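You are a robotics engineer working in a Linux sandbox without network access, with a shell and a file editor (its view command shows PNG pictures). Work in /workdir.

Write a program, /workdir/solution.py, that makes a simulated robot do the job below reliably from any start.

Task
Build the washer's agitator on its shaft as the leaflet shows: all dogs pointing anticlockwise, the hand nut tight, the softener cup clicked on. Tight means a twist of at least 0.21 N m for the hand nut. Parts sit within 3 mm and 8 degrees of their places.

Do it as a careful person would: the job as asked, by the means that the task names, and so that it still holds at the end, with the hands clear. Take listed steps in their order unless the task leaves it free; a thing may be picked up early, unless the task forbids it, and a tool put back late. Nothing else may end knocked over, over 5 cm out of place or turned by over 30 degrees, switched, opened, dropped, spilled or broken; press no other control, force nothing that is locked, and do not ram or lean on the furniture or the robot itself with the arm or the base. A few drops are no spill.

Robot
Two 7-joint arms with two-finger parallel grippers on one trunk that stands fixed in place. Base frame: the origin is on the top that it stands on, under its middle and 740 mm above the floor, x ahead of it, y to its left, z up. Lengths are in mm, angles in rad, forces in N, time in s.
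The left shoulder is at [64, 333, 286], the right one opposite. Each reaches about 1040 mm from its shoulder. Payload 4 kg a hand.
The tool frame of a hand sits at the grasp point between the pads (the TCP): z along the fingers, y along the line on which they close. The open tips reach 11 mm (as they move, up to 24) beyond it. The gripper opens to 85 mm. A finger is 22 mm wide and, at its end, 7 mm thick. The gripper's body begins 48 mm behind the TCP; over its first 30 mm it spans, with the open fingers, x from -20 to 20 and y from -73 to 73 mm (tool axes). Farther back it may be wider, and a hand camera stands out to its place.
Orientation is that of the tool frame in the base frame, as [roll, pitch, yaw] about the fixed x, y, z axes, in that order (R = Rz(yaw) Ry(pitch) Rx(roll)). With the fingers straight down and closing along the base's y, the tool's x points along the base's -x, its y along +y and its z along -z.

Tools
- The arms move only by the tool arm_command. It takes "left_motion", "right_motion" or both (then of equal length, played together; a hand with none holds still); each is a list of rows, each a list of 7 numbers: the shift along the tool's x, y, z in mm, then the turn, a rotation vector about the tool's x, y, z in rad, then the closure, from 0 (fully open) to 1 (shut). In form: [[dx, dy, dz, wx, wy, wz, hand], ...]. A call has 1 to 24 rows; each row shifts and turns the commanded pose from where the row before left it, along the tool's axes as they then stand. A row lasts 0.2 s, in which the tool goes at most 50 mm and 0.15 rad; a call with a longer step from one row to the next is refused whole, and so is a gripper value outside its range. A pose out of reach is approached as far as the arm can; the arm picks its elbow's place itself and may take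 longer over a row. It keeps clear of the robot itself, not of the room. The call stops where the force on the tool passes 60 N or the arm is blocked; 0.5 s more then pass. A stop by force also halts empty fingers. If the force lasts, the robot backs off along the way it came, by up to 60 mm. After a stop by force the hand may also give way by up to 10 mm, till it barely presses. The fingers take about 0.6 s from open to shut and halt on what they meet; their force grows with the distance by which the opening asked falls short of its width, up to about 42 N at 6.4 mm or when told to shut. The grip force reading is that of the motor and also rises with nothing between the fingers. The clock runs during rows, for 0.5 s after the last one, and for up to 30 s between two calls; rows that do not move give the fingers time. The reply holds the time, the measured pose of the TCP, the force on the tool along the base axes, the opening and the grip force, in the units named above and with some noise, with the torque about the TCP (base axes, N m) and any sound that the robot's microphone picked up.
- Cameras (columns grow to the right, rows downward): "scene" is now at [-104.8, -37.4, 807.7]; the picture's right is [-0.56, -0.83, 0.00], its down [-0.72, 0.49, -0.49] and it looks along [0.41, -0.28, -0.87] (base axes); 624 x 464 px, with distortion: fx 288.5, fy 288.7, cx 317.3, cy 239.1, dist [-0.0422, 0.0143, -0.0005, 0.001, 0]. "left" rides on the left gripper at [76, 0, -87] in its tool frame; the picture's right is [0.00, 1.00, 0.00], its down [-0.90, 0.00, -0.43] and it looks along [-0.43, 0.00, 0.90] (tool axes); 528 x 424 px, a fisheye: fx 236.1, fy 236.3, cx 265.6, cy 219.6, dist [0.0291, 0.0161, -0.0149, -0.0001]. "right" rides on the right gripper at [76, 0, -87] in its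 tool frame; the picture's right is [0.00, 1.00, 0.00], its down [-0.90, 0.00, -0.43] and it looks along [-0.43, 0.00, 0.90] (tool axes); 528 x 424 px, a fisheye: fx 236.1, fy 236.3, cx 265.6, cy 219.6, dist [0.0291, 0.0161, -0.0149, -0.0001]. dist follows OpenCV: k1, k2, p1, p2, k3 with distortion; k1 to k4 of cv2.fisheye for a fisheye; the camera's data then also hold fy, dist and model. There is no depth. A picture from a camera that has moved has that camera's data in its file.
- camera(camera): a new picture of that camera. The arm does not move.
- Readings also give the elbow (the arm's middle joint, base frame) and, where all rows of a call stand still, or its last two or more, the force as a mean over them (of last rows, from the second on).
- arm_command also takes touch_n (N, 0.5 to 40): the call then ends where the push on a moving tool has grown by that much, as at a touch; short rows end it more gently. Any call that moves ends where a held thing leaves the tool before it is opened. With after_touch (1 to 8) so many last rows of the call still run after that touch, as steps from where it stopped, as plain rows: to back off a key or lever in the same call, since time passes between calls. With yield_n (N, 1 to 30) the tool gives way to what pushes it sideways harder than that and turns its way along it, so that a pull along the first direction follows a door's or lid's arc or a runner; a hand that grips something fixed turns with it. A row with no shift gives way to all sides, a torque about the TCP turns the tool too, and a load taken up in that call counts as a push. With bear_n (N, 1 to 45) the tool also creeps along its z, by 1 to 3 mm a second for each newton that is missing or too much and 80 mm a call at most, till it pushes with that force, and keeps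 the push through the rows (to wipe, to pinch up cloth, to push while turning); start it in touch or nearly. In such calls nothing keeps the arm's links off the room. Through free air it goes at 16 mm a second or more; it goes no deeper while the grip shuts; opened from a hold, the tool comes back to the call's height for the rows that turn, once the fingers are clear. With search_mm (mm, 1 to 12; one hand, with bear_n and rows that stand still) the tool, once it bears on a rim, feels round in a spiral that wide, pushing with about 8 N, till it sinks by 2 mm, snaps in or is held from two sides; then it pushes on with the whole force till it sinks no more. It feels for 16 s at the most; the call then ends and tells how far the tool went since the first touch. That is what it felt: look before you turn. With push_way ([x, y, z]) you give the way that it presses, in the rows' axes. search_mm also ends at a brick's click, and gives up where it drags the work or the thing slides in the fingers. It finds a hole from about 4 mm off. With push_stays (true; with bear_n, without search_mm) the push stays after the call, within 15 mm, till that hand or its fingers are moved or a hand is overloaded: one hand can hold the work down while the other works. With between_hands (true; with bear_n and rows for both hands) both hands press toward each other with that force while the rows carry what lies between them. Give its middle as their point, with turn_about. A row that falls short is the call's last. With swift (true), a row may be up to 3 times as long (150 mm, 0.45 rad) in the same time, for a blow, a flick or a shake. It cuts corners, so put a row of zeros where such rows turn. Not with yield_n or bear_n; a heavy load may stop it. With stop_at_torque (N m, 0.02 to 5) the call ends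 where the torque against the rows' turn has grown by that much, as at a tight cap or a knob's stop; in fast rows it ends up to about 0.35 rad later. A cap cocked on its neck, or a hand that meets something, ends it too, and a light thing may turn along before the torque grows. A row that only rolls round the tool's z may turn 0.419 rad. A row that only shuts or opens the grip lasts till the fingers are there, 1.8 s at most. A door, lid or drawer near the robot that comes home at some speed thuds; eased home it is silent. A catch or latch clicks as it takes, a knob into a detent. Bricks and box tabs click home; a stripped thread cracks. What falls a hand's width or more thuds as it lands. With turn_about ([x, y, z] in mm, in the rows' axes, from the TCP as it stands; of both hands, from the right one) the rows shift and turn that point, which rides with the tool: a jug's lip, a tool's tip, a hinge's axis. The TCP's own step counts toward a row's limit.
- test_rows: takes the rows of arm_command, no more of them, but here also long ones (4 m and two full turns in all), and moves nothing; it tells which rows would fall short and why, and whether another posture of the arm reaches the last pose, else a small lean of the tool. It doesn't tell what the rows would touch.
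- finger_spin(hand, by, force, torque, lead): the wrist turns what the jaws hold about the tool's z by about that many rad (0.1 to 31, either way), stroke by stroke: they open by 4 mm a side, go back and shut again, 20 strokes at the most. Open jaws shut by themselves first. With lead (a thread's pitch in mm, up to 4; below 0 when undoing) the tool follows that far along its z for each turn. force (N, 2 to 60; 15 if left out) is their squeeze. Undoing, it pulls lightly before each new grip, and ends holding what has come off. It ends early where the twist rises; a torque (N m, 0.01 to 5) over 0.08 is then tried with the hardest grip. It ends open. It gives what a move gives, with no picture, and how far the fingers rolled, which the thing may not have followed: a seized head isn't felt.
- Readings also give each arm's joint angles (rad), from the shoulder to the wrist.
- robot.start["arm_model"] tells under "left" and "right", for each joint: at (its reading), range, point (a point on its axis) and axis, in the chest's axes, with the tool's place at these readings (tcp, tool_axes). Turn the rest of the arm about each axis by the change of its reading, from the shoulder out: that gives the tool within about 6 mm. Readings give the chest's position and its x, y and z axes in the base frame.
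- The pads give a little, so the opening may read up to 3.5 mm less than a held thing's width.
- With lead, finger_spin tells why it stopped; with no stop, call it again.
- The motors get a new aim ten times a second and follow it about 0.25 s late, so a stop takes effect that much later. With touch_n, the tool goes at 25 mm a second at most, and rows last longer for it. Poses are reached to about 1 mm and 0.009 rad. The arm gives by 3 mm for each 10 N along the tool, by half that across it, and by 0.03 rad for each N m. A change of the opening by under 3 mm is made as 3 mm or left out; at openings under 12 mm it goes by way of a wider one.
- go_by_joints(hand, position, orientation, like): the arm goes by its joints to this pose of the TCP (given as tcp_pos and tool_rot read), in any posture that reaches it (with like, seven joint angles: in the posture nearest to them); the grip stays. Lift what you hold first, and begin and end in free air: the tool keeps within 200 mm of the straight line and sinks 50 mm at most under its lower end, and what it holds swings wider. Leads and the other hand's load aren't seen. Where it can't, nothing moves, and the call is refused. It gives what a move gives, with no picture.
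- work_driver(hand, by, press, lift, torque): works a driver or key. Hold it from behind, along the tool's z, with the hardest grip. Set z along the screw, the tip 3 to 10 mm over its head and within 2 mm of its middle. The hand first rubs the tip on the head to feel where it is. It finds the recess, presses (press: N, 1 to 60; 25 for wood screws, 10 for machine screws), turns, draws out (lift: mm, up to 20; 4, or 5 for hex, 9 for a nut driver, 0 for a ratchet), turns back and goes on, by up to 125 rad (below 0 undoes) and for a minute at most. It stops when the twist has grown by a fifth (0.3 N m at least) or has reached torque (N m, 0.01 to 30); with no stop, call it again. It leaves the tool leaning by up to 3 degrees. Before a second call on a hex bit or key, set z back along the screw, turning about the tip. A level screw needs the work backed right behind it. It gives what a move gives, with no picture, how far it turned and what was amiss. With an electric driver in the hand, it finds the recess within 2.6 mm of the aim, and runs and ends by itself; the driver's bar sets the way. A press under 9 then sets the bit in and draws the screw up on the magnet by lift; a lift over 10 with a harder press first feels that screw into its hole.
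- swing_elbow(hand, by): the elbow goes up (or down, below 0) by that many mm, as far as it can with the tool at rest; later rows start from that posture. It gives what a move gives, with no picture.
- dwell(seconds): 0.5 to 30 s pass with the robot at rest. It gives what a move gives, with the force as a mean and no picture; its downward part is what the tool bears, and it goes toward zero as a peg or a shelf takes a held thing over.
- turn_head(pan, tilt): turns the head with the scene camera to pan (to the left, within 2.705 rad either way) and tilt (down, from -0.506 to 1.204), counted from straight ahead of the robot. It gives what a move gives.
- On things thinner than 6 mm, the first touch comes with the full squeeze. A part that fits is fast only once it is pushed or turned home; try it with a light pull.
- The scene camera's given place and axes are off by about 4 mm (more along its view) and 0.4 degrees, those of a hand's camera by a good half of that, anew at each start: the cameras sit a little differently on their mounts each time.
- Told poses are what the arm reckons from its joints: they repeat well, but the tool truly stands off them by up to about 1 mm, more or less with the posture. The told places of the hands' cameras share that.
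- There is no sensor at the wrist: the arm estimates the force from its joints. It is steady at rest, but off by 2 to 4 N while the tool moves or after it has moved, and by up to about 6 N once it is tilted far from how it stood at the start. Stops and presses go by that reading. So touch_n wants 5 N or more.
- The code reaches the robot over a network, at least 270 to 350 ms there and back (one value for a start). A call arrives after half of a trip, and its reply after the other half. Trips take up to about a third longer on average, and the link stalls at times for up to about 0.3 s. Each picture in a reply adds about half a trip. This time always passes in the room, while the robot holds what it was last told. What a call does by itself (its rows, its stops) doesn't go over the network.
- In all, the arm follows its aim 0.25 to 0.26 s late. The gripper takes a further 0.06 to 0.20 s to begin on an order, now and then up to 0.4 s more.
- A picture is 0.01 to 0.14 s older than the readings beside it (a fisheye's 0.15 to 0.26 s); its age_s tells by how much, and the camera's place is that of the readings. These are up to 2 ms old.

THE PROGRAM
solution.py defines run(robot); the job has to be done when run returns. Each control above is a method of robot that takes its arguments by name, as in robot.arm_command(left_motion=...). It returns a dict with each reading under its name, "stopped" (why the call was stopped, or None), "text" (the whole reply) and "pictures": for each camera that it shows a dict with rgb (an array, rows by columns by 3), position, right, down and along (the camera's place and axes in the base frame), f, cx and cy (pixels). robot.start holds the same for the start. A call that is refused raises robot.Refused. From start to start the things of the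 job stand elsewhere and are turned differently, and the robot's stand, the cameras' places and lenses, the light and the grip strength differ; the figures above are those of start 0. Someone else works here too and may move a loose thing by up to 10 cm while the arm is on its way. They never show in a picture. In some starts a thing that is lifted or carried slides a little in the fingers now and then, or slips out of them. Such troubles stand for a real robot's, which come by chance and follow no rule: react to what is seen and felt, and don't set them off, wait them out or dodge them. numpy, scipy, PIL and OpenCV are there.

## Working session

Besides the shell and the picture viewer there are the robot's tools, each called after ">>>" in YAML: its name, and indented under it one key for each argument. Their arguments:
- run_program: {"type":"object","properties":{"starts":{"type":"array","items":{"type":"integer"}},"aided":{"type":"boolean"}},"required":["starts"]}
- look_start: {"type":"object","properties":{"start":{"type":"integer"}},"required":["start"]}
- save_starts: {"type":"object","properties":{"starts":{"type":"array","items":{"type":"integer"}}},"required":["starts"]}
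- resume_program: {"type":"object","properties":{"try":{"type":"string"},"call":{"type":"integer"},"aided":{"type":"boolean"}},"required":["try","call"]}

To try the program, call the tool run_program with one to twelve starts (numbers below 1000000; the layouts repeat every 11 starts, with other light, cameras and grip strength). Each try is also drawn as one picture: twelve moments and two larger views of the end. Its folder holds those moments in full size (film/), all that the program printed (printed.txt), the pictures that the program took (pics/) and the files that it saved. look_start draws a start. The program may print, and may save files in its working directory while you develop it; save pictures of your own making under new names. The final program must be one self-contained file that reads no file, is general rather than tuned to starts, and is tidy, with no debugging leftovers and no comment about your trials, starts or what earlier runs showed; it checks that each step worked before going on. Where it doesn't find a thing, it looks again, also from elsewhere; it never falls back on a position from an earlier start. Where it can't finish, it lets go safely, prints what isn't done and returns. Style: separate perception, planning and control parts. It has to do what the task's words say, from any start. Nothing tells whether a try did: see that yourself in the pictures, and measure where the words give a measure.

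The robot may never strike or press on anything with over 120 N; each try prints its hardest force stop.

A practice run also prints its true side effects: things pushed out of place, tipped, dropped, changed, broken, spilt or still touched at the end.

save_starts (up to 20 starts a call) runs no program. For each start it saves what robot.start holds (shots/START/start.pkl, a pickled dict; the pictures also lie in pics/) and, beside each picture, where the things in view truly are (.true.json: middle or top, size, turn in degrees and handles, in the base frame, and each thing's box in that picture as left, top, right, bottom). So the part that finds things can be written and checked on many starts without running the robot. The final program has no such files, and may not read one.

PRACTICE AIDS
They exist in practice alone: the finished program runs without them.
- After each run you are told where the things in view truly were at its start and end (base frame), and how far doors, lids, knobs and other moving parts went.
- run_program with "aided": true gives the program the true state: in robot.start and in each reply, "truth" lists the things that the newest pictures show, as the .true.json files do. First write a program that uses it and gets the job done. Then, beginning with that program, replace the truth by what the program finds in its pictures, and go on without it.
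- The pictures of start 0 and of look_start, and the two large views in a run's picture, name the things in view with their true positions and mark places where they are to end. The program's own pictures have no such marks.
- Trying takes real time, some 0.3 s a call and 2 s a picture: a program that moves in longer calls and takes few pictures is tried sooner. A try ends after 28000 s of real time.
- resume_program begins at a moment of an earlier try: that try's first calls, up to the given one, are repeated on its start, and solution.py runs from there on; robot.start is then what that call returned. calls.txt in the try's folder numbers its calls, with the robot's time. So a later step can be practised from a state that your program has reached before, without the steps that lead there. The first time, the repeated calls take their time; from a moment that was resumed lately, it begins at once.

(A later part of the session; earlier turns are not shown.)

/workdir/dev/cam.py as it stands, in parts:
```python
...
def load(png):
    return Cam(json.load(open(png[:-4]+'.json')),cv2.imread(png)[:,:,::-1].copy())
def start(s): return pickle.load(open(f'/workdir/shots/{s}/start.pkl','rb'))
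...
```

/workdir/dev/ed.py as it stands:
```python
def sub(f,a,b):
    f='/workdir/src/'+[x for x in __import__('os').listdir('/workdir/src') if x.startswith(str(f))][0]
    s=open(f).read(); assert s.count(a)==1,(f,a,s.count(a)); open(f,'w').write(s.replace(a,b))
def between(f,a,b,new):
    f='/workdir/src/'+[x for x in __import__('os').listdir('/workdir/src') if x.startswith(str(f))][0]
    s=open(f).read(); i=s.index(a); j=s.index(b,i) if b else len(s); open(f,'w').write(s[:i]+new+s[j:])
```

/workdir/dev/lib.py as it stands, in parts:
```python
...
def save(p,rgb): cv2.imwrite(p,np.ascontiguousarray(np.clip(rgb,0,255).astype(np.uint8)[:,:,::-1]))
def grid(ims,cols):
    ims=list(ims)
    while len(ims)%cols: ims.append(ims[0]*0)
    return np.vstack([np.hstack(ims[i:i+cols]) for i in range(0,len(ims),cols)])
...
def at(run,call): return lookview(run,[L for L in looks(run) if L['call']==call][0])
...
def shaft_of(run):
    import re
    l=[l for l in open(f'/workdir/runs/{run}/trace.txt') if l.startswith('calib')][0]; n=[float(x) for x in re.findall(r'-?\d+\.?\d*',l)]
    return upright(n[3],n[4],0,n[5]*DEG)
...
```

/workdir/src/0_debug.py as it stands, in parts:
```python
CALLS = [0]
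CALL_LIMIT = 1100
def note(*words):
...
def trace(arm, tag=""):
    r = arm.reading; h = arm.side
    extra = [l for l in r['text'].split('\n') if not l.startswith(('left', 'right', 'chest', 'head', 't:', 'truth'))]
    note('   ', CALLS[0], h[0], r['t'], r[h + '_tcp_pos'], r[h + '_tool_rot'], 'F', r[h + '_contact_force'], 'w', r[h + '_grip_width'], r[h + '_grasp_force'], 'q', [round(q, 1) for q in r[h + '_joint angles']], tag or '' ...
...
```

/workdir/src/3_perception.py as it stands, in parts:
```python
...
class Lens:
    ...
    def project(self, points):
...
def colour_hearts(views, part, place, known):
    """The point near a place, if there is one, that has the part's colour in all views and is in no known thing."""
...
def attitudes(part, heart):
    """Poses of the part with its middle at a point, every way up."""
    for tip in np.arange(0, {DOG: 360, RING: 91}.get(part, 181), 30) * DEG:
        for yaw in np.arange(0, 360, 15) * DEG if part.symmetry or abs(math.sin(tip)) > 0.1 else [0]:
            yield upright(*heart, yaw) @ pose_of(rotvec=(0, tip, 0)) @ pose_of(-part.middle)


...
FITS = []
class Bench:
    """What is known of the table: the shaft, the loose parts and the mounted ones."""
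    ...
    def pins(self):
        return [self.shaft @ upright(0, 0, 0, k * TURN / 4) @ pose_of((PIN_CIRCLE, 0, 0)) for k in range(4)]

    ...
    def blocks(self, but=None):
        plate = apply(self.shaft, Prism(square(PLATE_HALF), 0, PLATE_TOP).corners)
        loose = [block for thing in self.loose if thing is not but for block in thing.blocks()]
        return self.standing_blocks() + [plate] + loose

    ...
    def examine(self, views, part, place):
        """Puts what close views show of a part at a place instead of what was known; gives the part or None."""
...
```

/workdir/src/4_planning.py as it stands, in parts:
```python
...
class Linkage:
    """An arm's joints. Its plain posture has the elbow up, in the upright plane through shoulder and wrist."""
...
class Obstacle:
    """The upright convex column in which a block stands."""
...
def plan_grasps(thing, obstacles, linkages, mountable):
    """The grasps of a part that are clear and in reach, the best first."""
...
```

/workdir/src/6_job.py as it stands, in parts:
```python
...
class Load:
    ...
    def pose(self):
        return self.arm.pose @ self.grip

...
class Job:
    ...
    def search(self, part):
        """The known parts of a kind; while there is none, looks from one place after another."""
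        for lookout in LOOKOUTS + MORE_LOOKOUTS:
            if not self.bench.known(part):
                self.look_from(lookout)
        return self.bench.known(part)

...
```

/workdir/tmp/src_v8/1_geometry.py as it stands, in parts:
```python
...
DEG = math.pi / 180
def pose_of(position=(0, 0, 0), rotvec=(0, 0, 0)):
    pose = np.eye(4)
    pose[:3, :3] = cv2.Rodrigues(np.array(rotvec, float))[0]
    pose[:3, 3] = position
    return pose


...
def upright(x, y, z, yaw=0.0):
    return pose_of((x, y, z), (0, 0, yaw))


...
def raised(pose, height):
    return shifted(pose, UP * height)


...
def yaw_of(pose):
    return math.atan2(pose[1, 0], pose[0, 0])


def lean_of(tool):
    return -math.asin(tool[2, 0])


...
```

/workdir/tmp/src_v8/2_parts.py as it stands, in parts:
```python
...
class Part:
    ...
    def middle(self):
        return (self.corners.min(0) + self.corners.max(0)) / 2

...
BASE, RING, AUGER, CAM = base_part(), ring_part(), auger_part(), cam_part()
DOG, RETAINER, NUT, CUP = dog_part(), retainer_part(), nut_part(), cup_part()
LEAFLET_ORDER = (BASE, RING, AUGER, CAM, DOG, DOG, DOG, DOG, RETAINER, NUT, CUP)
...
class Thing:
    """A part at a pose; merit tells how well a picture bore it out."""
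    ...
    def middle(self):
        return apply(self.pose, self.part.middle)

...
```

>>> run_program:
  starts: [91,97,100]
  aided: true

```text
start 91: the program ran to its end; ended at 2360 s after 1100 calls; force stops 0; side effects: none; picture: runs/054_start91/film.png
truly, at the start (base frame, mm): vaned base middle [165.0, -663.0, 83.0], turned 125.0 degrees; thrust ring middle [410.0, -284.0, 4.0], turned 130.0 degrees; spiral auger middle [143.0, -9.0, 47.0], turned 75.0 degrees; drive cam middle [375.0, -30.0, 12.0], turned -21.0 degrees; agitator dog middle [420.0, 94.0, 9.0], turned -39.0 degrees; agitator dog middle [341.0, 123.0, 9.0], turned 106.0 degrees; agitator dog middle [249.0, -42.0, 9.0], turned 9.0 degrees; agitator dog middle [392.0, 185.0, 9.0], turned -180.0 degrees; dog retainer middle [387.0, -425.0, 8.0], turned 17.0 degrees; hand nut middle [390.0, -169.0, 9.0], turned -172.0 degrees; softener cup middle [8.0, 138.0, 48.0], turned 0.0 degrees
truly, at the end (base frame, mm): vaned base middle [200.0, -250.0, 95.0], turned -90.0 degrees; spiral auger middle [201.0, -250.0, 144.0], turned 29.0 degrees; drive cam middle [200.0, -250.0, 189.0], turned 6.0 degrees; agitator dog middle [170.0, -40.0, 5.0], turned 94.0 degrees; agitator dog middle [170.0, -261.0, 192.0], turned -171.0 degrees; agitator dog middle [210.0, -282.0, 192.0], turned -95.0 degrees; agitator dog middle [189.0, -221.0, 192.0], turned 109.0 degrees; dog retainer middle [387.0, -425.0, 8.0], turned 17.0 degrees; hand nut middle [390.0, -169.0, 9.0], turned -172.0 degrees; softener cup middle [8.0, 138.0, 48.0], turned 0.0 degrees
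Trying again: the part slipped out of the fingers.
Trying again: dev drop.
Trying again: the fingers did not close on the dog.
Trying again: the fingers did not close on the dog.
Trying again: the fingers did not close on the dog.
Trying again: the fingers did not close on the dog.
Trying again: the fingers did not close on the dog.
Trying again: the fingers did not close on the dog.
Trying again: the fingers did not close on the dog.
Trying again: the dog is not in the hand.
Trying again: the dog is not in the hand.
Trying again: dev drop.
Trying again: the fingers did not close on the dog.
DEV LIMIT
calls 1102

start 97: the program ran to its end; ended at 1530 s after 695 calls; force stops 0; side effects: none; picture: runs/054_start97/film.png
truly, at the start (base frame, mm): vaned base middle [165.0, -526.0, 83.0], turned 177.0 degrees; thrust ring middle [399.0, -286.0, 4.0], turned 17.0 degrees; spiral auger middle [152.0, -24.0, 47.0], turned 95.0 degrees; drive cam middle [340.0, -35.0, 12.0], turned -62.0 degrees; agitator dog middle [357.0, 105.0, 9.0], turned -8.0 degrees; agitator dog middle [348.0, 179.0, 9.0], turned -146.0 degrees; agitator dog middle [356.0, -121.0, 9.0], turned -49.0 degrees; agitator dog middle [278.0, 79.0, 9.0], turned 50.0 degrees; dog retainer middle [357.0, -398.0, 8.0], turned 16.0 degrees; hand nut middle [381.0, -209.0, 9.0], turned 174.0 degrees; softener cup middle [180.0, 170.0, 48.0], turned 15.0 degrees
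truly, at the end (base frame, mm): vaned base middle [200.0, -250.0, 95.0], turned -91.0 degrees; thrust ring middle [201.0, -250.0, 93.0], turned 42.0 degrees; spiral auger middle [200.0, -250.0, 144.0], turned 65.0 degrees; drive cam middle [199.0, -250.0, 189.0], turned -90.0 degrees; agitator dog middle [169.0, -261.0, 198.0], turned -173.0 degrees; agitator dog middle [192.0, -218.0, 192.0], turned 88.0 degrees; agitator dog middle [207.0, -282.0, 192.0], turned -90.0 degrees; agitator dog middle [231.0, -243.0, 192.0], turned -1.0 degrees; dog retainer middle [357.0, -398.0, 8.0], turned 16.0 degrees; hand nut middle [381.0, -209.0, 9.0], turned 174.0 degrees; softener cup middle [180.0, 170.0, 48.0], turned 15.0 degrees
Trying again: dev drop.
Trying again: the fingers did not close on the dog.
Trying again: dev drop.
Trying again: the dog was not found where it can be taken.
Stopped: the dog was not found where it can be taken. Not mounted: dog, retainer, hand nut, softener cup.
calls 695

start 100: the program ran to its end; ended at 1263 s after 589 calls; force stops 0; side effects: none; picture: runs/054_start100/film.png
truly, at the start (base frame, mm): vaned base middle [187.0, -560.0, 83.0], turned 75.0 degrees; thrust ring middle [404.0, -223.0, 4.0], turned 0.0 degrees; spiral auger middle [136.0, 12.0, 47.0], turned 93.0 degrees; drive cam middle [366.0, -56.0, 12.0], turned -138.0 degrees; agitator dog middle [388.0, 173.0, 9.0], turned -22.0 degrees; agitator dog middle [234.0, -29.0, 9.0], turned 180.0 degrees; agitator dog middle [318.0, 114.0, 9.0], turned -21.0 degrees; agitator dog middle [430.0, -154.0, 9.0], turned 163.0 degrees; dog retainer middle [380.0, -556.0, 8.0], turned 21.0 degrees; hand nut middle [379.0, 95.0, 9.0], turned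 -67.0 degrees; softener cup middle [201.0, 236.0, 48.0], turned -74.0 degrees
truly, at the end (base frame, mm): vaned base middle [200.0, -250.0, 95.0], turned -180.0 degrees; thrust ring middle [201.0, -250.0, 93.0], turned 13.0 degrees; spiral auger middle [201.0, -250.0, 144.0], turned 49.0 degrees; drive cam middle [200.0, -249.0, 189.0], turned -180.0 degrees; agitator dog middle [208.0, -281.0, 192.0], turned -90.0 degrees; agitator dog middle [169.0, -257.0, 192.0], turned -178.0 degrees; agitator dog middle [225.0, -230.0, 196.0], turned 26.0 degrees; agitator dog middle [193.0, -218.0, 192.0], turned 92.0 degrees; dog retainer middle [380.0, -556.0, 8.0], turned 21.0 degrees; hand nut middle [379.0, 95.0, 9.0], turned -67.0 degrees; softener cup middle [201.0, 236.0, 48.0], turned -74.0 degrees
Trying again: dev drop.
Trying again: dev drop.
Stopped: the dog was not found where it can be taken. Not mounted: dog, retainer, hand nut, softener cup.
calls 589
```

```bash
cd /workdir; for r in 054_start97 054_start100; do echo $r; grep -v '^    ' runs/$r/trace.txt | cut -c1-210 | grep -v '^carry\|^recheck None' | awk '/^DROPPED/{c++} c>=2' | head -40; done
```

```text
054_start97
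DROPPED dog [ 0.3 -1.2  0. ] 215 [('agitator dog', [169.0, -261.0, 198.0], [182.0, 213.0]), ('agitator dog', [192.0, -218.0, 192.0], [183.0, 201.0]), ('agitator dog', [207.0, -282.0, 192.0], [183.0, 201.0]), ('
SETBACK dev drop
confirm dog 1 None
confirm dog 1 None
confirm dog 1 None
confirm dog 1 None
examined dog [169.0, -253.0, 0.0] 4 None
searched [('retainer', [356.0, -399.0], 0.97), ('hand nut', [380.0, -209.0], 1.0), ('softener cup', [180.0, 169.0], 0.86)]
searched [('retainer', [356.0, -399.0], 0.97), ('hand nut', [380.0, -209.0], 1.0), ('softener cup', [180.0, 169.0], 0.86), ('dog', [100.0, -509.0], 0.68)]
examined dog [100.0, -509.0, 9.0] 3 None
searched [('retainer', [356.0, -399.0], 0.97), ('hand nut', [380.0, -209.0], 1.0), ('softener cup', [180.0, 169.0], 0.86)]
searched [('retainer', [356.0, -399.0], 0.97), ('hand nut', [380.0, -209.0], 1.0), ('softener cup', [180.0, 169.0], 0.86), ('dog', [-9.0, -146.0], 0.64)]
examined dog [-9.0, -146.0, 9.0] 3 None
searched [('retainer', [356.0, -399.0], 0.97), ('hand nut', [380.0, -209.0], 1.0), ('softener cup', [180.0, 169.0], 0.86)]
searched [('retainer', [356.0, -399.0], 0.97), ('hand nut', [380.0, -209.0], 1.0), ('softener cup', [180.0, 169.0], 0.86)]
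searched [('retainer', [356.0, -399.0], 0.97), ('hand nut', [380.0, -209.0], 1.0), ('softener cup', [180.0, 169.0], 0.86)]
searched [('retainer', [356.0, -399.0], 0.97), ('hand nut', [380.0, -209.0], 1.0), ('softener cup', [180.0, 169.0], 0.86)]
SETBACK the dog was not found where it can be taken
searched [('retainer', [356.0, -399.0], 0.97), ('hand nut', [380.0, -209.0], 1.0), ('softener cup', [180.0, 169.0], 0.86)]
searched [('retainer', [356.0, -399.0], 0.97), ('hand nut', [380.0, -209.0], 1.0), ('softener cup', [180.0, 169.0], 0.86), ('dog', [99.0, -510.0], 0.61)]
examined dog [99.0, -510.0, 9.0] 3 None
searched [('retainer', [356.0, -399.0], 0.97), ('hand nut', [380.0, -209.0], 1.0), ('softener cup', [180.0, 169.0], 0.86)]
searched [('retainer', [356.0, -399.0], 0.97), ('hand nut', [380.0, -209.0], 1.0), ('softener cup', [180.0, 169.0], 0.86), ('dog', [-7.0, -146.0], 0.65)]
examined dog [-7.0, -146.0, 9.0] 3 None
searched [('retainer', [356.0, -399.0], 0.97), ('hand nut', [380.0, -209.0], 1.0), ('softener cup', [180.0, 169.0], 0.86)]
searched [('retainer', [356.0, -399.0], 0.97), ('hand nut', [380.0, -209.0], 1.0), ('softener cup', [180.0, 169.0], 0.86)]
searched [('retainer', [356.0, -399.0], 0.97), ('hand nut', [380.0, -209.0], 1.0), ('softener cup', [180.0, 169.0], 0.86)]
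searched [('retainer', [356.0, -399.0], 0.97), ('hand nut', [380.0, -209.0], 1.0), ('softener cup', [180.0, 169.0], 0.86)]
054_start100
DROPPED dog [-0.  -2.5  0. ] 216 [('agitator dog', [208.0, -281.0, 192.0], [183.0, 201.0]), ('agitator dog', [169.0, -257.0, 192.0], [183.0, 201.0]), ('agitator dog', [225.0, -230.0, 196.0], [178.0, 213.0]), ('
SETBACK dev drop
confirm dog 1 None
confirm dog 1 None
confirm dog 1 None
confirm dog 1 None
examined dog [231.0, -251.0, 0.0] 4 None
searched [('retainer', [380.0, -556.0], 1.0), ('softener cup', [200.0, 237.0], 0.88), ('hand nut', [379.0, 95.0], 1.0)]
searched [('retainer', [380.0, -556.0], 1.0), ('softener cup', [200.0, 237.0], 0.88), ('hand nut', [379.0, 95.0], 1.0)]
searched [('retainer', [380.0, -556.0], 1.0), ('softener cup', [200.0, 237.0], 0.88), ('hand nut', [379.0, 95.0], 1.0)]
searched [('retainer', [380.0, -556.0], 1.0), ('softener cup', [200.0, 237.0], 0.88), ('hand nut', [379.0, 95.0], 1.0)]
searched [('retainer', [380.0, -556.0], 1.0), ('softener cup', [200.0, 237.0], 0.88), ('hand nut', [379.0, 95.0], 1.0)]
searched [('retainer', [380.0, -556.0], 1.0), ('softener cup', [200.0, 237.0], 0.88), ('hand nut', [379.0, 95.0], 1.0)]
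searched [('retainer', [380.0, -556.0], 1.0), ('softener cup', [200.0, 237.0], 0.88), ('hand nut', [379.0, 95.0], 1.0)]
searched [('retainer', [380.0, -556.0], 1.0), ('softener cup', [200.0, 237.0], 0.88), ('hand nut', [379.0, 95.0], 1.0)]
```

```bash
cd /workdir; cat > tmp/t113.py <<'E'
exec(open('/workdir/dev/lib.py').read())
import re
st=pickle.load(open('/workdir/shots/0/start.pkl','rb')); LK={s:Linkage(st,s) for s in ('right','left')}
ims=[]
def case(run):
    sh=shaft_of(run); b=Bench(); b.shaft=sh; b.mounted=[Thing(p,raised(sh,p.seat)) for p in LEAFLET_ORDER[:4]]
    L=open(f'/workdir/runs/{run}/trace.txt').read().split('\n')
    j=[k for k,l in enumerate(L) if l.startswith('DROPPED')][1]
    i=[k for k,l in enumerate(L) if l.startswith('examined dog') and k>j][0]
    calls=[int(l.split()[1]) for l in L[:i] if l.startswith('    look')][-4:]
    views=[at(run,c) for c in calls]; place=np.array([float(x) for x in re.search(r'\[(.*?)\]',L[i])[1].split(',')])
    for pin in b.pins():
        if np.hypot(*(pin[:2,3]-place[:2]))>10: b.mounted.append(Thing(DOG,raised(pin,DOG.seat)))
    return b,views,place
if __name__=='__main__':
  for run in ('054_start97','054_start100'):
    b,views,place=case(run)
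    print(colour_hearts(views,DOG,place,b.mounted))
    t=b.examine(views,DOG,place); print(run,t and (t.middle.round(1),t.pose[2,:3].round(2),t.merit),[(round(e),f.middle.round(),round(f.merit,2)) for e,f in FITS[:2]])
    if t:
        t0=time.time(); gs=list(plan_grasps(t,[Obstacle(x) for x in b.blocks(but=t)],LK,lambda g:True)); print(len(gs),[(g.side,g.tool[:3,3].round(),g.pinch.width,g.opening,round(g.cost),round(lean_of(g.tool)/DEG),round(yaw_of(g.tool)/DEG)) for g in gs[:3]],time.time()-t0)
    for v in views:
        p=v.lens.project(np.array([[200,-250,200.]]))[0]; k=2.6; M=np.array([[k,0,200-k*p[0]],[0,k,200-k*p[1]]])
        ims.append(cv2.warpAffine(np.clip(v.rgb,0,255).astype(np.uint8),M,(400,400),flags=cv2.INTER_CUBIC))
  save('/workdir/tmp/a.png',grid(ims,4))
E
python3 tmp/t113.py
```

```text
[array([ 167.19904985, -263.32583138,  191.80982769])]
054_start97 None []
[array([ 224.93660923, -231.48874708,  191.80982769])]
054_start100 None []
```

View /workdir/tmp/a.png

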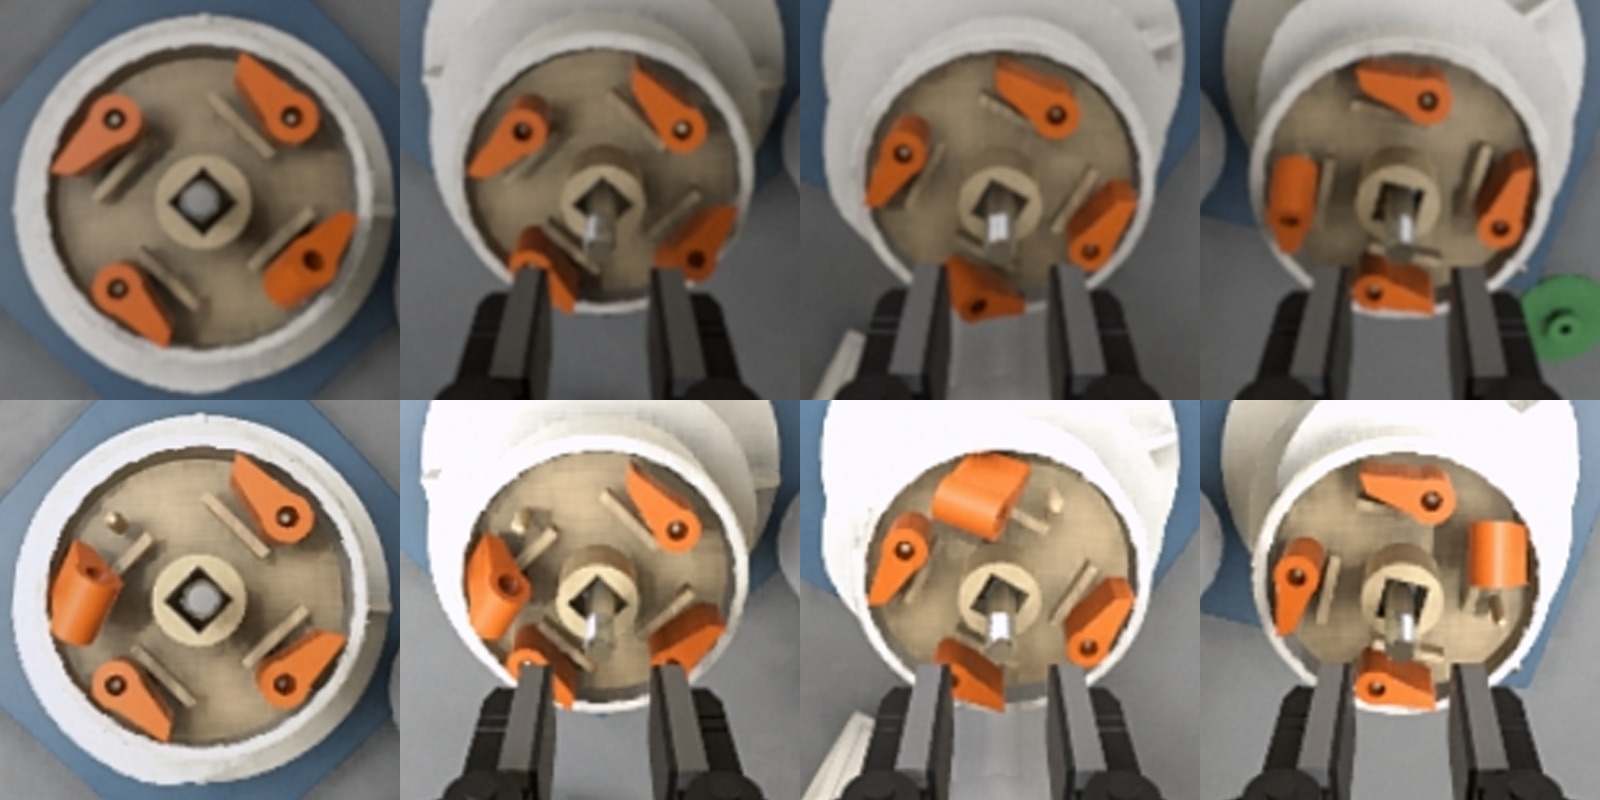

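```bash
cd /workdir; cat > tmp/e1.py <<'E'
exec(open('/workdir/dev/ed.py').read())
between(3,'def attitudes','def cocked_poses','''def attitudes(part, heart):
    """Poses of the part with its middle at a point, every way up."""
    tips = [(0, roll, 0) for roll in range(0, {DOG: 360, RING: 91}.get(part, 181), 30)]
    tips += [(sense * pitch, 0, 0) for pitch in (30, 60, 120, 150) for sense in (1, -1) if part is DOG]
    for tip in np.array(tips) * DEG:
        for yaw in np.arange(0, 360, 15) * DEG if part.symmetry or abs(math.sin(tip.sum())) > 0.1 else [0]:
            yield upright(*heart, yaw) @ pose_of(rotvec=tip) @ pose_of(-part.middle)


''')
E
python3 tmp/e1.py; python3 tmp/t113.py; python3 tmp/t112.py;  grep -v '^    ' runs/054_start91/trace.txt | cut -c1-210 | grep -v '^carry\|^recheck None' | awk '/^DROPPED/{c++} c>=1' | head -50
```

```text
[array([ 167.19904985, -263.32583138,  191.80982769])]
054_start97 (array([ 169.3, -260.3,  198.8]), array([ 0.1 , -0.57,  0.81]), np.float64(0.9171875)) [(169, array([ 169., -260.,  199.]), np.float64(0.92)), (169, array([ 169., -260.,  199.]), np.float64(0.92))]
845 [('right', array([ 165., -263.,  219.]), 27, 39, 117, 10, 45), ('right', array([ 168., -260.,  219.]), 30, 42, 118, 20, 30), ('right', array([ 172., -259.,  226.]), 32, 44, 118, 10, 15)] 12.326990604400635
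[array([ 224.93660923, -231.48874708,  191.80982769])]
054_start100 (array([ 225.8, -229.7,  195.9]), array([ 0.33, -0.87, -0.38]), np.float64(0.81875)) [(126, array([ 226., -230.,  196.]), np.float64(0.82))]
1186 [('right', array([ 217., -220.,  219.]), 13, 20, 64, 30, 122), ('left', array([ 217., -220.,  219.]), 13, 20, 74, 30, 122), ('right', array([ 229., -228.,  229.]), 25, 37, 124, 0, 15)] 14.074248313903809
051_start91 (array([ 222.3, -264.5,  191.8]), array([ 0.82, -0.17, -0.54]), np.float64(0.846875)) [(138, array([ 222., -265.,  192.]), np.float64(0.85)), (138, array([ 222., -265.,  192.]), np.float64(0.84))]
2 [('right', array([ 221., -263.,  218.]), 25, 37, 135, -35, -45), ('left', array([ 221., -263.,  218.]), 25, 37, 142, -35, -45)] 5.5096282958984375
051_start97 (array([ 228.1, -265.7,  192.3]), array([-0.09, -0.08, -0.99]), np.float64(0.73125)) [(114, array([ 228., -266.,  192.]), np.float64(0.73)), (113, array([ 228., -266.,  192.]), np.float64(0.74))]
189 [('right', array([ 235., -270.,  220.]), 22, 34, 128, 0, -45), ('right', array([ 229., -265.,  216.]), 22, 34, 128, 0, 135), ('right', array([ 229., -265.,  216.]), 25, 37, 128, 0, 150)] 6.823660850524902
052_start91 (array([ 211.4, -277.3,  194.8]), array([-0.86, -0.48, -0.18]), np.float64(0.7703125)) [(115, array([ 211., -277.,  195.]), np.float64(0.77)), (81, array([ 212., -278.,  196.]), np.float64(0.62))]
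399 [('right', array([ 211., -277.,  216.]), 18, 30, 125, -20, 115), ('right', array([ 211., -277.,  216.]), 18, 30, 161, 20, -65), ('right', array([ 211., -277.,  223.]), 28, 40, 125, 0, 90)] 7.057188034057617
DROPPED dog [0.2 0.3 0. ] 230 [('agitator dog', [224.0, -267.0, 193.0], [179.0, 207.0]), ('agitator dog', [341.0, 123.0, 9.0], [0.0, 18.0]), ('agitator dog', [249.0, -42.0, 9.0], [0.0, 18.0]), ('agitator dog', 
SETBACK dev drop
confirm dog 1 None
confirm dog 1 None
confirm dog 1 None
examined dog [199.0, -281.0, 0.0] 4 (array([ 223.5, -267.1,  193.7]), array([ 0.73, -0.28, -0.62]), np.float64(0.71), [127])
approach dog right [ 227.5 -267.3  219.1] 180 0 31 129.2 False
close-up [(array([ 223.6, -267.1,  193.7]), array([ 0.76, -0.28, -0.58]), np.float64(0.79))] [(173, [0.8, -0.3, -0.6])]
SETBACK the fingers did not close on the dog
examined dog [224.0, -267.0, 194.0] 4 (array([ 220.4, -269.6,  194. ]), array([ 0.93,  0.16, -0.33]), np.float64(0.87), [137])
approach dog right [ 224.7 -272.9  215.8] 135 10 31 131.5 False
close-up [(array([ 220.4, -269.6,  193.9]), array([ 0.93,  0.17, -0.33]), np.float64(0.82))] [(158, [0.9, 0.2, -0.3]), (113, [-0.9, 0.3, 0.3])]
SETBACK the fingers did not close on the dog
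examined dog [220.0, -270.0, 194.0] 4 (array([ 224.5, -268.2,  192.7]), array([0.95, 0.32, 0.01]), np.float64(0.77), [135])
approach dog right [ 230.7 -273.4  217.1] -45 0 27 131.6 False
close-up [(array([ 224.6, -268.1,  192.6]), array([0.94, 0.34, 0.02]), np.float64(0.79))] [(174, [0.9, 0.3, 0.0]), (117, [-0.9, 0.4, -0.0])]
SETBACK the fingers did not close on the dog
examined dog [225.0, -268.0, 193.0] 4 (array([ 223.7, -266.4,  192.8]), array([0.94, 0.35, 0.03]), np.float64(0.78), [141])
approach dog right [ 220.  -264.7  217.4] 165 0 31 133.5 False
close-up [(array([ 223.8, -266.3,  192.8]), array([0.94, 0.35, 0.03]), np.float64(0.61))] [(151, [0.9, 0.4, 0.0]), (126, [-0.9, 0.3, -0.0])]
SETBACK the fingers did not close on the dog
examined dog [224.0, -266.0, 193.0] 4 (array([ 225.8, -264.2,  192.3]), array([0.95, 0.32, 0.01]), np.float64(0.79), [141])
approach dog right [ 231.9 -269.4  216.6] 135 0 27 132.6 False
close-up [(array([ 226. , -264.1,  192.4]), array([0.95, 0.32, 0.02]), np.float64(0.68))] [(160, [0.9, 0.3, 0.0]), (102, [-1.0, 0.1, -0.1])]
SETBACK the fingers did not close on the dog
examined dog [226.0, -264.0, 192.0] 4 (array([ 224.7, -266.7,  192.5]), array([0.95, 0.31, 0.03]), np.float64(0.79), [130])
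approach dog right [ 232.7 -266.2  216.7] 180 0 30 133.8 False
close-up [(array([ 224.7, -266.6,  192.6]), array([0.95, 0.31, 0.02]), np.float64(0.66))] [(136, [1.0, 0.3, 0.0])]
SETBACK the fingers did not close on the dog
examined dog [225.0, -267.0, 193.0] 4 (array([ 220.2, -264.7,  193.4]), array([0.97, 0.19, 0.14]), np.float64(0.87), [136])
approach dog right [ 224.5 -266.7  217.9] 150 10 32 136.1 False
close-up [(array([ 220.2, -264.7,  193.3]), array([0.97, 0.2 , 0.15]), np.float64(0.79))] [(156, [1.0, 0.2, 0.1]), (115, [-1.0, 0.3, -0.1])]
not there [('hand nut', [389.0, -169.0], 1.0), ('retainer', [387.0, -427.0], 1.0), ('softener cup', [7.0, 138.0], 0.84), ('dog', [248.0, -42.0], 1.0), ('dog', [392.0, 186.0], 1.0), ('dog', [341.0, 123.0], 1.0),
examined dog [220.0, -265.0, 193.0] 4 (array([ 220.2, -264.8,  193.4]), array([0.96, 0.2 , 0.2 ]), np.float64(0.91), [149])
approach dog right [ 224.8 -265.4  218.7] 165 10 30 135.5 False
close-up [(array([ 220.2, -264.7,  193.3]), array([0.96, 0.21, 0.18]), np.float64(0.82))] [(159, [1.0, 0.2, 0.2]), (112, [-0.9, 0.3, -0.2])]
not there [('hand nut', [389.0, -169.0], 1.0), ('retainer', [387.0, -427.0], 1.0), ('softener cup', [7.0, 138.0], 0.84), ('dog', [248.0, -42.0], 1.0), ('dog', [392.0, 186.0], 1.0), ('dog', [341.0, 123.0], 1.0),
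examined dog [220.0, -265.0, 193.0] 4 (array([ 220. , -264.8,  193.6]), array([0.97, 0.2 , 0.15]), np.float64(0.88), [138])
approach dog left [ 224.  -265.3  217.4] 165 0 30 140.0 False
confirmed? [ 216.8 -265.   193.6] 0.61 False
SETBACK the fingers did not close on the dog
examined dog [220.0, -265.0, 194.0] 4 (array([ 224.6, -263.1,  192.9]), array([0.94, 0.34, 0.  ]), np.float64(0.82), [140])
approach dog right [ 228.4 -265.9  218.5] 135 10 27 134.8 False
close-up [(array([ 224.7, -263. ,  192.5]), array([0.94, 0.35, 0.  ]), np.float64(0.73))] [(152, [0.9, 0.4, 0.0]), (109, [-0.9, 0.3, 0.0])]
SETBACK the dog is not in the hand
confirm dog 1 None
confirm dog 1 None
confirm dog 1 None
examined dog [225.0, -250.0, 0.0] 4 (array([ 225.3, -263.8,  192.7]), array([ 0.95,  0.32, -0.  ]), np.float64(0.82), [143])
approach dog right [ 226.4 -264.1  218.7] -45 -20 26 136.7 False
```

>>> look_start:
  start: 4

```text
t: 0.0
left_tcp_pos: [376.5, -4.5, 466.4]
left_tool_rot: [3.14, 0.0, -3.14]
left_contact_force: [0.0, 0.0, 0.0]
left_moment: [0.0, 0.0, 0.0]
left_grip_width: 85.1
left_grasp_force: 0.0
left_joint angles: [0.775, 0.401, -0.072, 0.84, 0.03, 1.902, 2.309]
left_elbow: [181.2, 218.8, 673.1]
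right_tcp_pos: [316.6, -333.4, 448.4]
right_tool_rot: [-3.142, 0.0, 3.142]
right_contact_force: [0.0, 0.0, 0.0]
right_moment: [0.0, 0.0, 0.0]
right_grip_width: 85.1
right_grasp_force: 0.1
right_joint angles: [1.412, -0.358, 0.922, 1.545, 0.291, 1.81, 2.69]
right_elbow: [44.9, -472.0, 681.7]
chest position: [-0.1, 0.2, 285.9]
chest axes: [[1.0, -0.0002, 0.0], [0.0002, 1.0, 0.0], [0.0, 0.0, 1.0]]
head pan, tilt: [-0.642, 1.201]
pictures: runs/055_start4/pics/000_scene.png, runs/055_start4/pics/000_right.png, runs/055_start4/pics/000_left.png
```

```bash
cd /workdir; ls runs | grep -E 'start(4|15|26|59)$'; for r in $(ls runs | grep -E 'start(4|15|26|59)$'); do echo $r; cat runs/$r/printed.txt | tail -3; done; ls shots
```

```text
005_start4
006_start4
022_start4
039_start59
040_start59
055_start4
005_start4
Refused: it found no way there; nothing moved
006_start4
pic left
 grip  0.0 89.5 [249.7, -149.6, 289.9] 84.7 0.2
pic left
022_start4
039_start59
040_start59
Stopped: an arm's foot stands where the vaned base has to go. Not mounted: vaned base, thrust ring, auger, drive cam, dog, dog, dog, dog, retainer, hand nut, softener cup.
calls 12
055_start4
0
1
10
11
12
13
14
15
16
17
18
19
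2
20
21
22
23
24
25
26
27
28
29
3
30
31
32
33
34
35
36
38
39
4
40
41
42
43
5
6
7
8
9cat: runs/022_start4/printed.txt: No such file or directory
cat: runs/039_start59/printed.txt: No such file or directory
cat: runs/055_start4/printed.txt: No such file or directory
```

View /workdir/runs/055_start4/pics/000_scene.png

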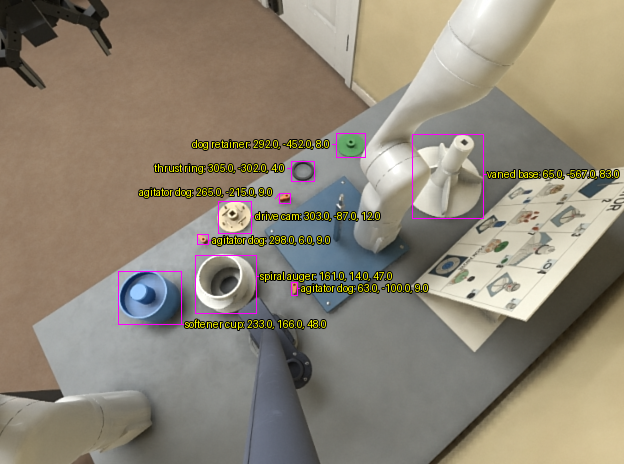

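```bash
cd /workdir; ls runs/055_start4/pics runs/040_start59/pics; cat runs/055_start4/pics/000_scene.json; python3 - <<'E'
import json
for c in ('scene','left','right'):
    d=json.load(open(f'/workdir/shots/4/pics/000_{c}.true.json'))
    print(c,{k:v for k,v in d.items() if k!='things'})
    for t in d['things']: print('  ',t)
E
```

```text
runs/040_start59/pics:
000_left.json
000_left.png
000_right.json
000_right.png
000_scene.json
000_scene.png
007_right.json
007_right.png
011_right.json
011_right.png
015_right.json
015_right.png

runs/055_start4/pics:
000_left.json
000_left.png
000_right.json
000_right.png
000_scene.json
000_scene.png
{"position": [-114.9, -33.7, 798.8], "right": [-0.599, -0.8008, 0.0], "down": [-0.7463, 0.5583, -0.3624], "along": [0.2902, -0.217, -0.932], "f": 349.3, "cx": 317.3, "cy": 239.1, "fy": 349.6, "dist": [-0.0422, 0.0143, -0.0005, 0.001, 0], "model": "radial", "age_s": 0.038}scene {'time_s': 0.0}
   {'name': 'vaned base', 'centre': [65.0, -567.0, 83.0], 'size': [207.0, 207.0, 165.0], 'yaw': 93.0, 'tilt': 0, 'foot_top_z': [0.0, 165.0], 'box': [412, 134, 483, 218]}
   {'name': 'thrust ring', 'centre': [305.0, -302.0, 4.0], 'size': [58.0, 58.0, 8.0], 'yaw': -108.0, 'tilt': 0, 'foot_top_z': [0.0, 8.0], 'box': [291, 161, 314, 181]}
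   {'name': 'spiral auger', 'centre': [161.0, 14.0, 47.0], 'size': [128.0, 128.0, 94.0], 'yaw': 72.0, 'tilt': 0, 'foot_top_z': [0.0, 94.0], 'box': [195, 255, 256, 313]}
   {'name': 'drive cam', 'centre': [303.0, -87.0, 12.0], 'size': [82.0, 82.0, 24.0], 'yaw': 97.0, 'tilt': 0, 'foot_top_z': [0.0, 25.0], 'box': [218, 201, 251, 233]}
   {'name': 'agitator dog', 'centre': [63.0, -100.0, 9.0], 'size': [13.0, 28.0, 18.0], 'yaw': 55.0, 'tilt': 0, 'foot_top_z': [0.0, 18.0], 'box': [291, 282, 297, 295]}
   {'name': 'agitator dog', 'centre': [-93.0, 27.0, 9.0], 'size': [13.0, 28.0, 18.0], 'yaw': -16.0, 'tilt': 0, 'foot_top_z': [0.0, 18.0]}
   {'name': 'agitator dog', 'centre': [265.0, -215.0, 9.0], 'size': [13.0, 28.0, 18.0], 'yaw': -9.0, 'tilt': 0, 'foot_top_z': [0.0, 18.0], 'box': [279, 193, 290, 203]}
   {'name': 'agitator dog', 'centre': [298.0, 6.0, 9.0], 'size': [13.0, 28.0, 18.0], 'yaw': -74.0, 'tilt': 0, 'foot_top_z': [0.0, 18.0], 'box': [197, 234, 208, 244]}
   {'name': 'dog retainer', 'centre': [292.0, -452.0, 8.0], 'size': [76.0, 76.0, 16.0], 'yaw': -13.0, 'tilt': 0, 'foot_top_z': [0.0, 16.0], 'box': [336, 133, 365, 157]}
   {'name': 'hand nut', 'centre': [133.0, -418.0, 9.0], 'size': [32.0, 32.0, 17.0], 'yaw': -68.0, 'tilt': 0, 'foot_top_z': [0.0, 17.0]}
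   {'name': 'softener cup', 'centre': [233.0, 166.0, 48.0], 'size': [102.0, 102.0, 97.0], 'yaw': 179.0, 'tilt': 0, 'foot_top_z': [0.0, 97.0], 'box': [118, 271, 181, 324]}
left {'time_s': 0.0}
   {'name': 'vaned base', 'centre': [65.0, -567.0, 83.0], 'size': [207.0, 207.0, 165.0], 'yaw': 93.0, 'tilt': 0, 'foot_top_z': [0.0, 165.0], 'box': [1, 4, 111, 122]}
   {'name': 'thrust ring', 'centre': [305.0, -302.0, 4.0], 'size': [58.0, 58.0, 8.0], 'yaw': -108.0, 'tilt': 0, 'foot_top_z': [0.0, 8.0], 'box': [131, 111, 156, 138]}
   {'name': 'spiral auger', 'centre': [161.0, 14.0, 47.0], 'size': [128.0, 128.0, 94.0], 'yaw': 72.0, 'tilt': 0, 'foot_top_z': [0.0, 94.0], 'box': [242, 21, 309, 80]}
   {'name': 'drive cam', 'centre': [303.0, -87.0, 12.0], 'size': [82.0, 82.0, 24.0], 'yaw': 97.0, 'tilt': 0, 'foot_top_z': [0.0, 25.0], 'box': [209, 98, 247, 134]}
   {'name': 'agitator dog', 'centre': [63.0, -100.0, 9.0], 'size': [13.0, 28.0, 18.0], 'yaw': 55.0, 'tilt': 0, 'foot_top_z': [0.0, 18.0], 'box': [214, 10, 226, 23]}
   {'name': 'agitator dog', 'centre': [-93.0, 27.0, 9.0], 'size': [13.0, 28.0, 18.0], 'yaw': -16.0, 'tilt': 0, 'foot_top_z': [0.0, 18.0], 'box': [281, -42, 284, -36]}
   {'name': 'agitator dog', 'centre': [265.0, -215.0, 9.0], 'size': [13.0, 28.0, 18.0], 'yaw': -9.0, 'tilt': 0, 'foot_top_z': [0.0, 18.0], 'box': [167, 100, 180, 107]}
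   {'name': 'agitator dog', 'centre': [298.0, 6.0, 9.0], 'size': [13.0, 28.0, 18.0], 'yaw': -74.0, 'tilt': 0, 'foot_top_z': [0.0, 18.0], 'box': [266, 107, 273, 119]}
   {'name': 'dog retainer', 'centre': [292.0, -452.0, 8.0], 'size': [76.0, 76.0, 16.0], 'yaw': -13.0, 'tilt': 0, 'foot_top_z': [0.0, 16.0], 'box': [83, 111, 110, 145]}
   {'name': 'hand nut', 'centre': [133.0, -418.0, 9.0], 'size': [32.0, 32.0, 17.0], 'yaw': -68.0, 'tilt': 0, 'foot_top_z': [0.0, 17.0], 'box': [91, 57, 109, 76]}
   {'name': 'softener cup', 'centre': [233.0, 166.0, 48.0], 'size': [102.0, 102.0, 97.0], 'yaw': 179.0, 'tilt': 0, 'foot_top_z': [0.0, 97.0], 'box': [315, 56, 379, 114]}
right {'time_s': 0.0}
   {'name': 'vaned base', 'centre': [65.0, -567.0, 83.0], 'size': [207.0, 207.0, 165.0], 'yaw': 93.0, 'tilt': 0, 'foot_top_z': [0.0, 165.0], 'box': [93, -2, 214, 104]}
   {'name': 'thrust ring', 'centre': [305.0, -302.0, 4.0], 'size': [58.0, 58.0, 8.0], 'yaw': -108.0, 'tilt': 0, 'foot_top_z': [0.0, 8.0], 'box': [268, 131, 294, 157]}
   {'name': 'spiral auger', 'centre': [161.0, 14.0, 47.0], 'size': [128.0, 128.0, 94.0], 'yaw': 72.0, 'tilt': 0, 'foot_top_z': [0.0, 94.0], 'box': [388, 59, 458, 130]}
   {'name': 'drive cam', 'centre': [303.0, -87.0, 12.0], 'size': [82.0, 82.0, 24.0], 'yaw': 97.0, 'tilt': 0, 'foot_top_z': [0.0, 25.0], 'box': [353, 128, 388, 165]}
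   {'name': 'agitator dog', 'centre': [63.0, -100.0, 9.0], 'size': [13.0, 28.0, 18.0], 'yaw': 55.0, 'tilt': 0, 'foot_top_z': [0.0, 18.0], 'box': [363, 38, 380, 53]}
   {'name': 'agitator dog', 'centre': [-93.0, 27.0, 9.0], 'size': [13.0, 28.0, 18.0], 'yaw': -16.0, 'tilt': 0, 'foot_top_z': [0.0, 18.0], 'box': [406, -7, 420, 6]}
   {'name': 'agitator dog', 'centre': [265.0, -215.0, 9.0], 'size': [13.0, 28.0, 18.0], 'yaw': -9.0, 'tilt': 0, 'foot_top_z': [0.0, 18.0], 'box': [313, 123, 327, 130]}
   {'name': 'agitator dog', 'centre': [298.0, 6.0, 9.0], 'size': [13.0, 28.0, 18.0], 'yaw': -74.0, 'tilt': 0, 'foot_top_z': [0.0, 18.0], 'box': [400, 142, 410, 156]}
   {'name': 'dog retainer', 'centre': [292.0, -452.0, 8.0], 'size': [76.0, 76.0, 16.0], 'yaw': -13.0, 'tilt': 0, 'foot_top_z': [0.0, 16.0], 'box': [196, 122, 231, 156]}
   {'name': 'hand nut', 'centre': [133.0, -418.0, 9.0], 'size': [32.0, 32.0, 17.0], 'yaw': -68.0, 'tilt': 0, 'foot_top_z': [0.0, 17.0], 'box': [217, 59, 235, 76]}
   {'name': 'softener cup', 'centre': [233.0, 166.0, 48.0], 'size': [102.0, 102.0, 97.0], 'yaw': 179.0, 'tilt': 0, 'foot_top_z': [0.0, 97.0], 'box': [434, 103, 490, 160]}
```

```bash
cd /workdir; sed -i 's/CALL_LIMIT = 1100/CALL_LIMIT = 2500/' src/0_debug.py; dev/build.sh; cp -r src tmp/src_v9
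```

```text
2123 solution.py
```

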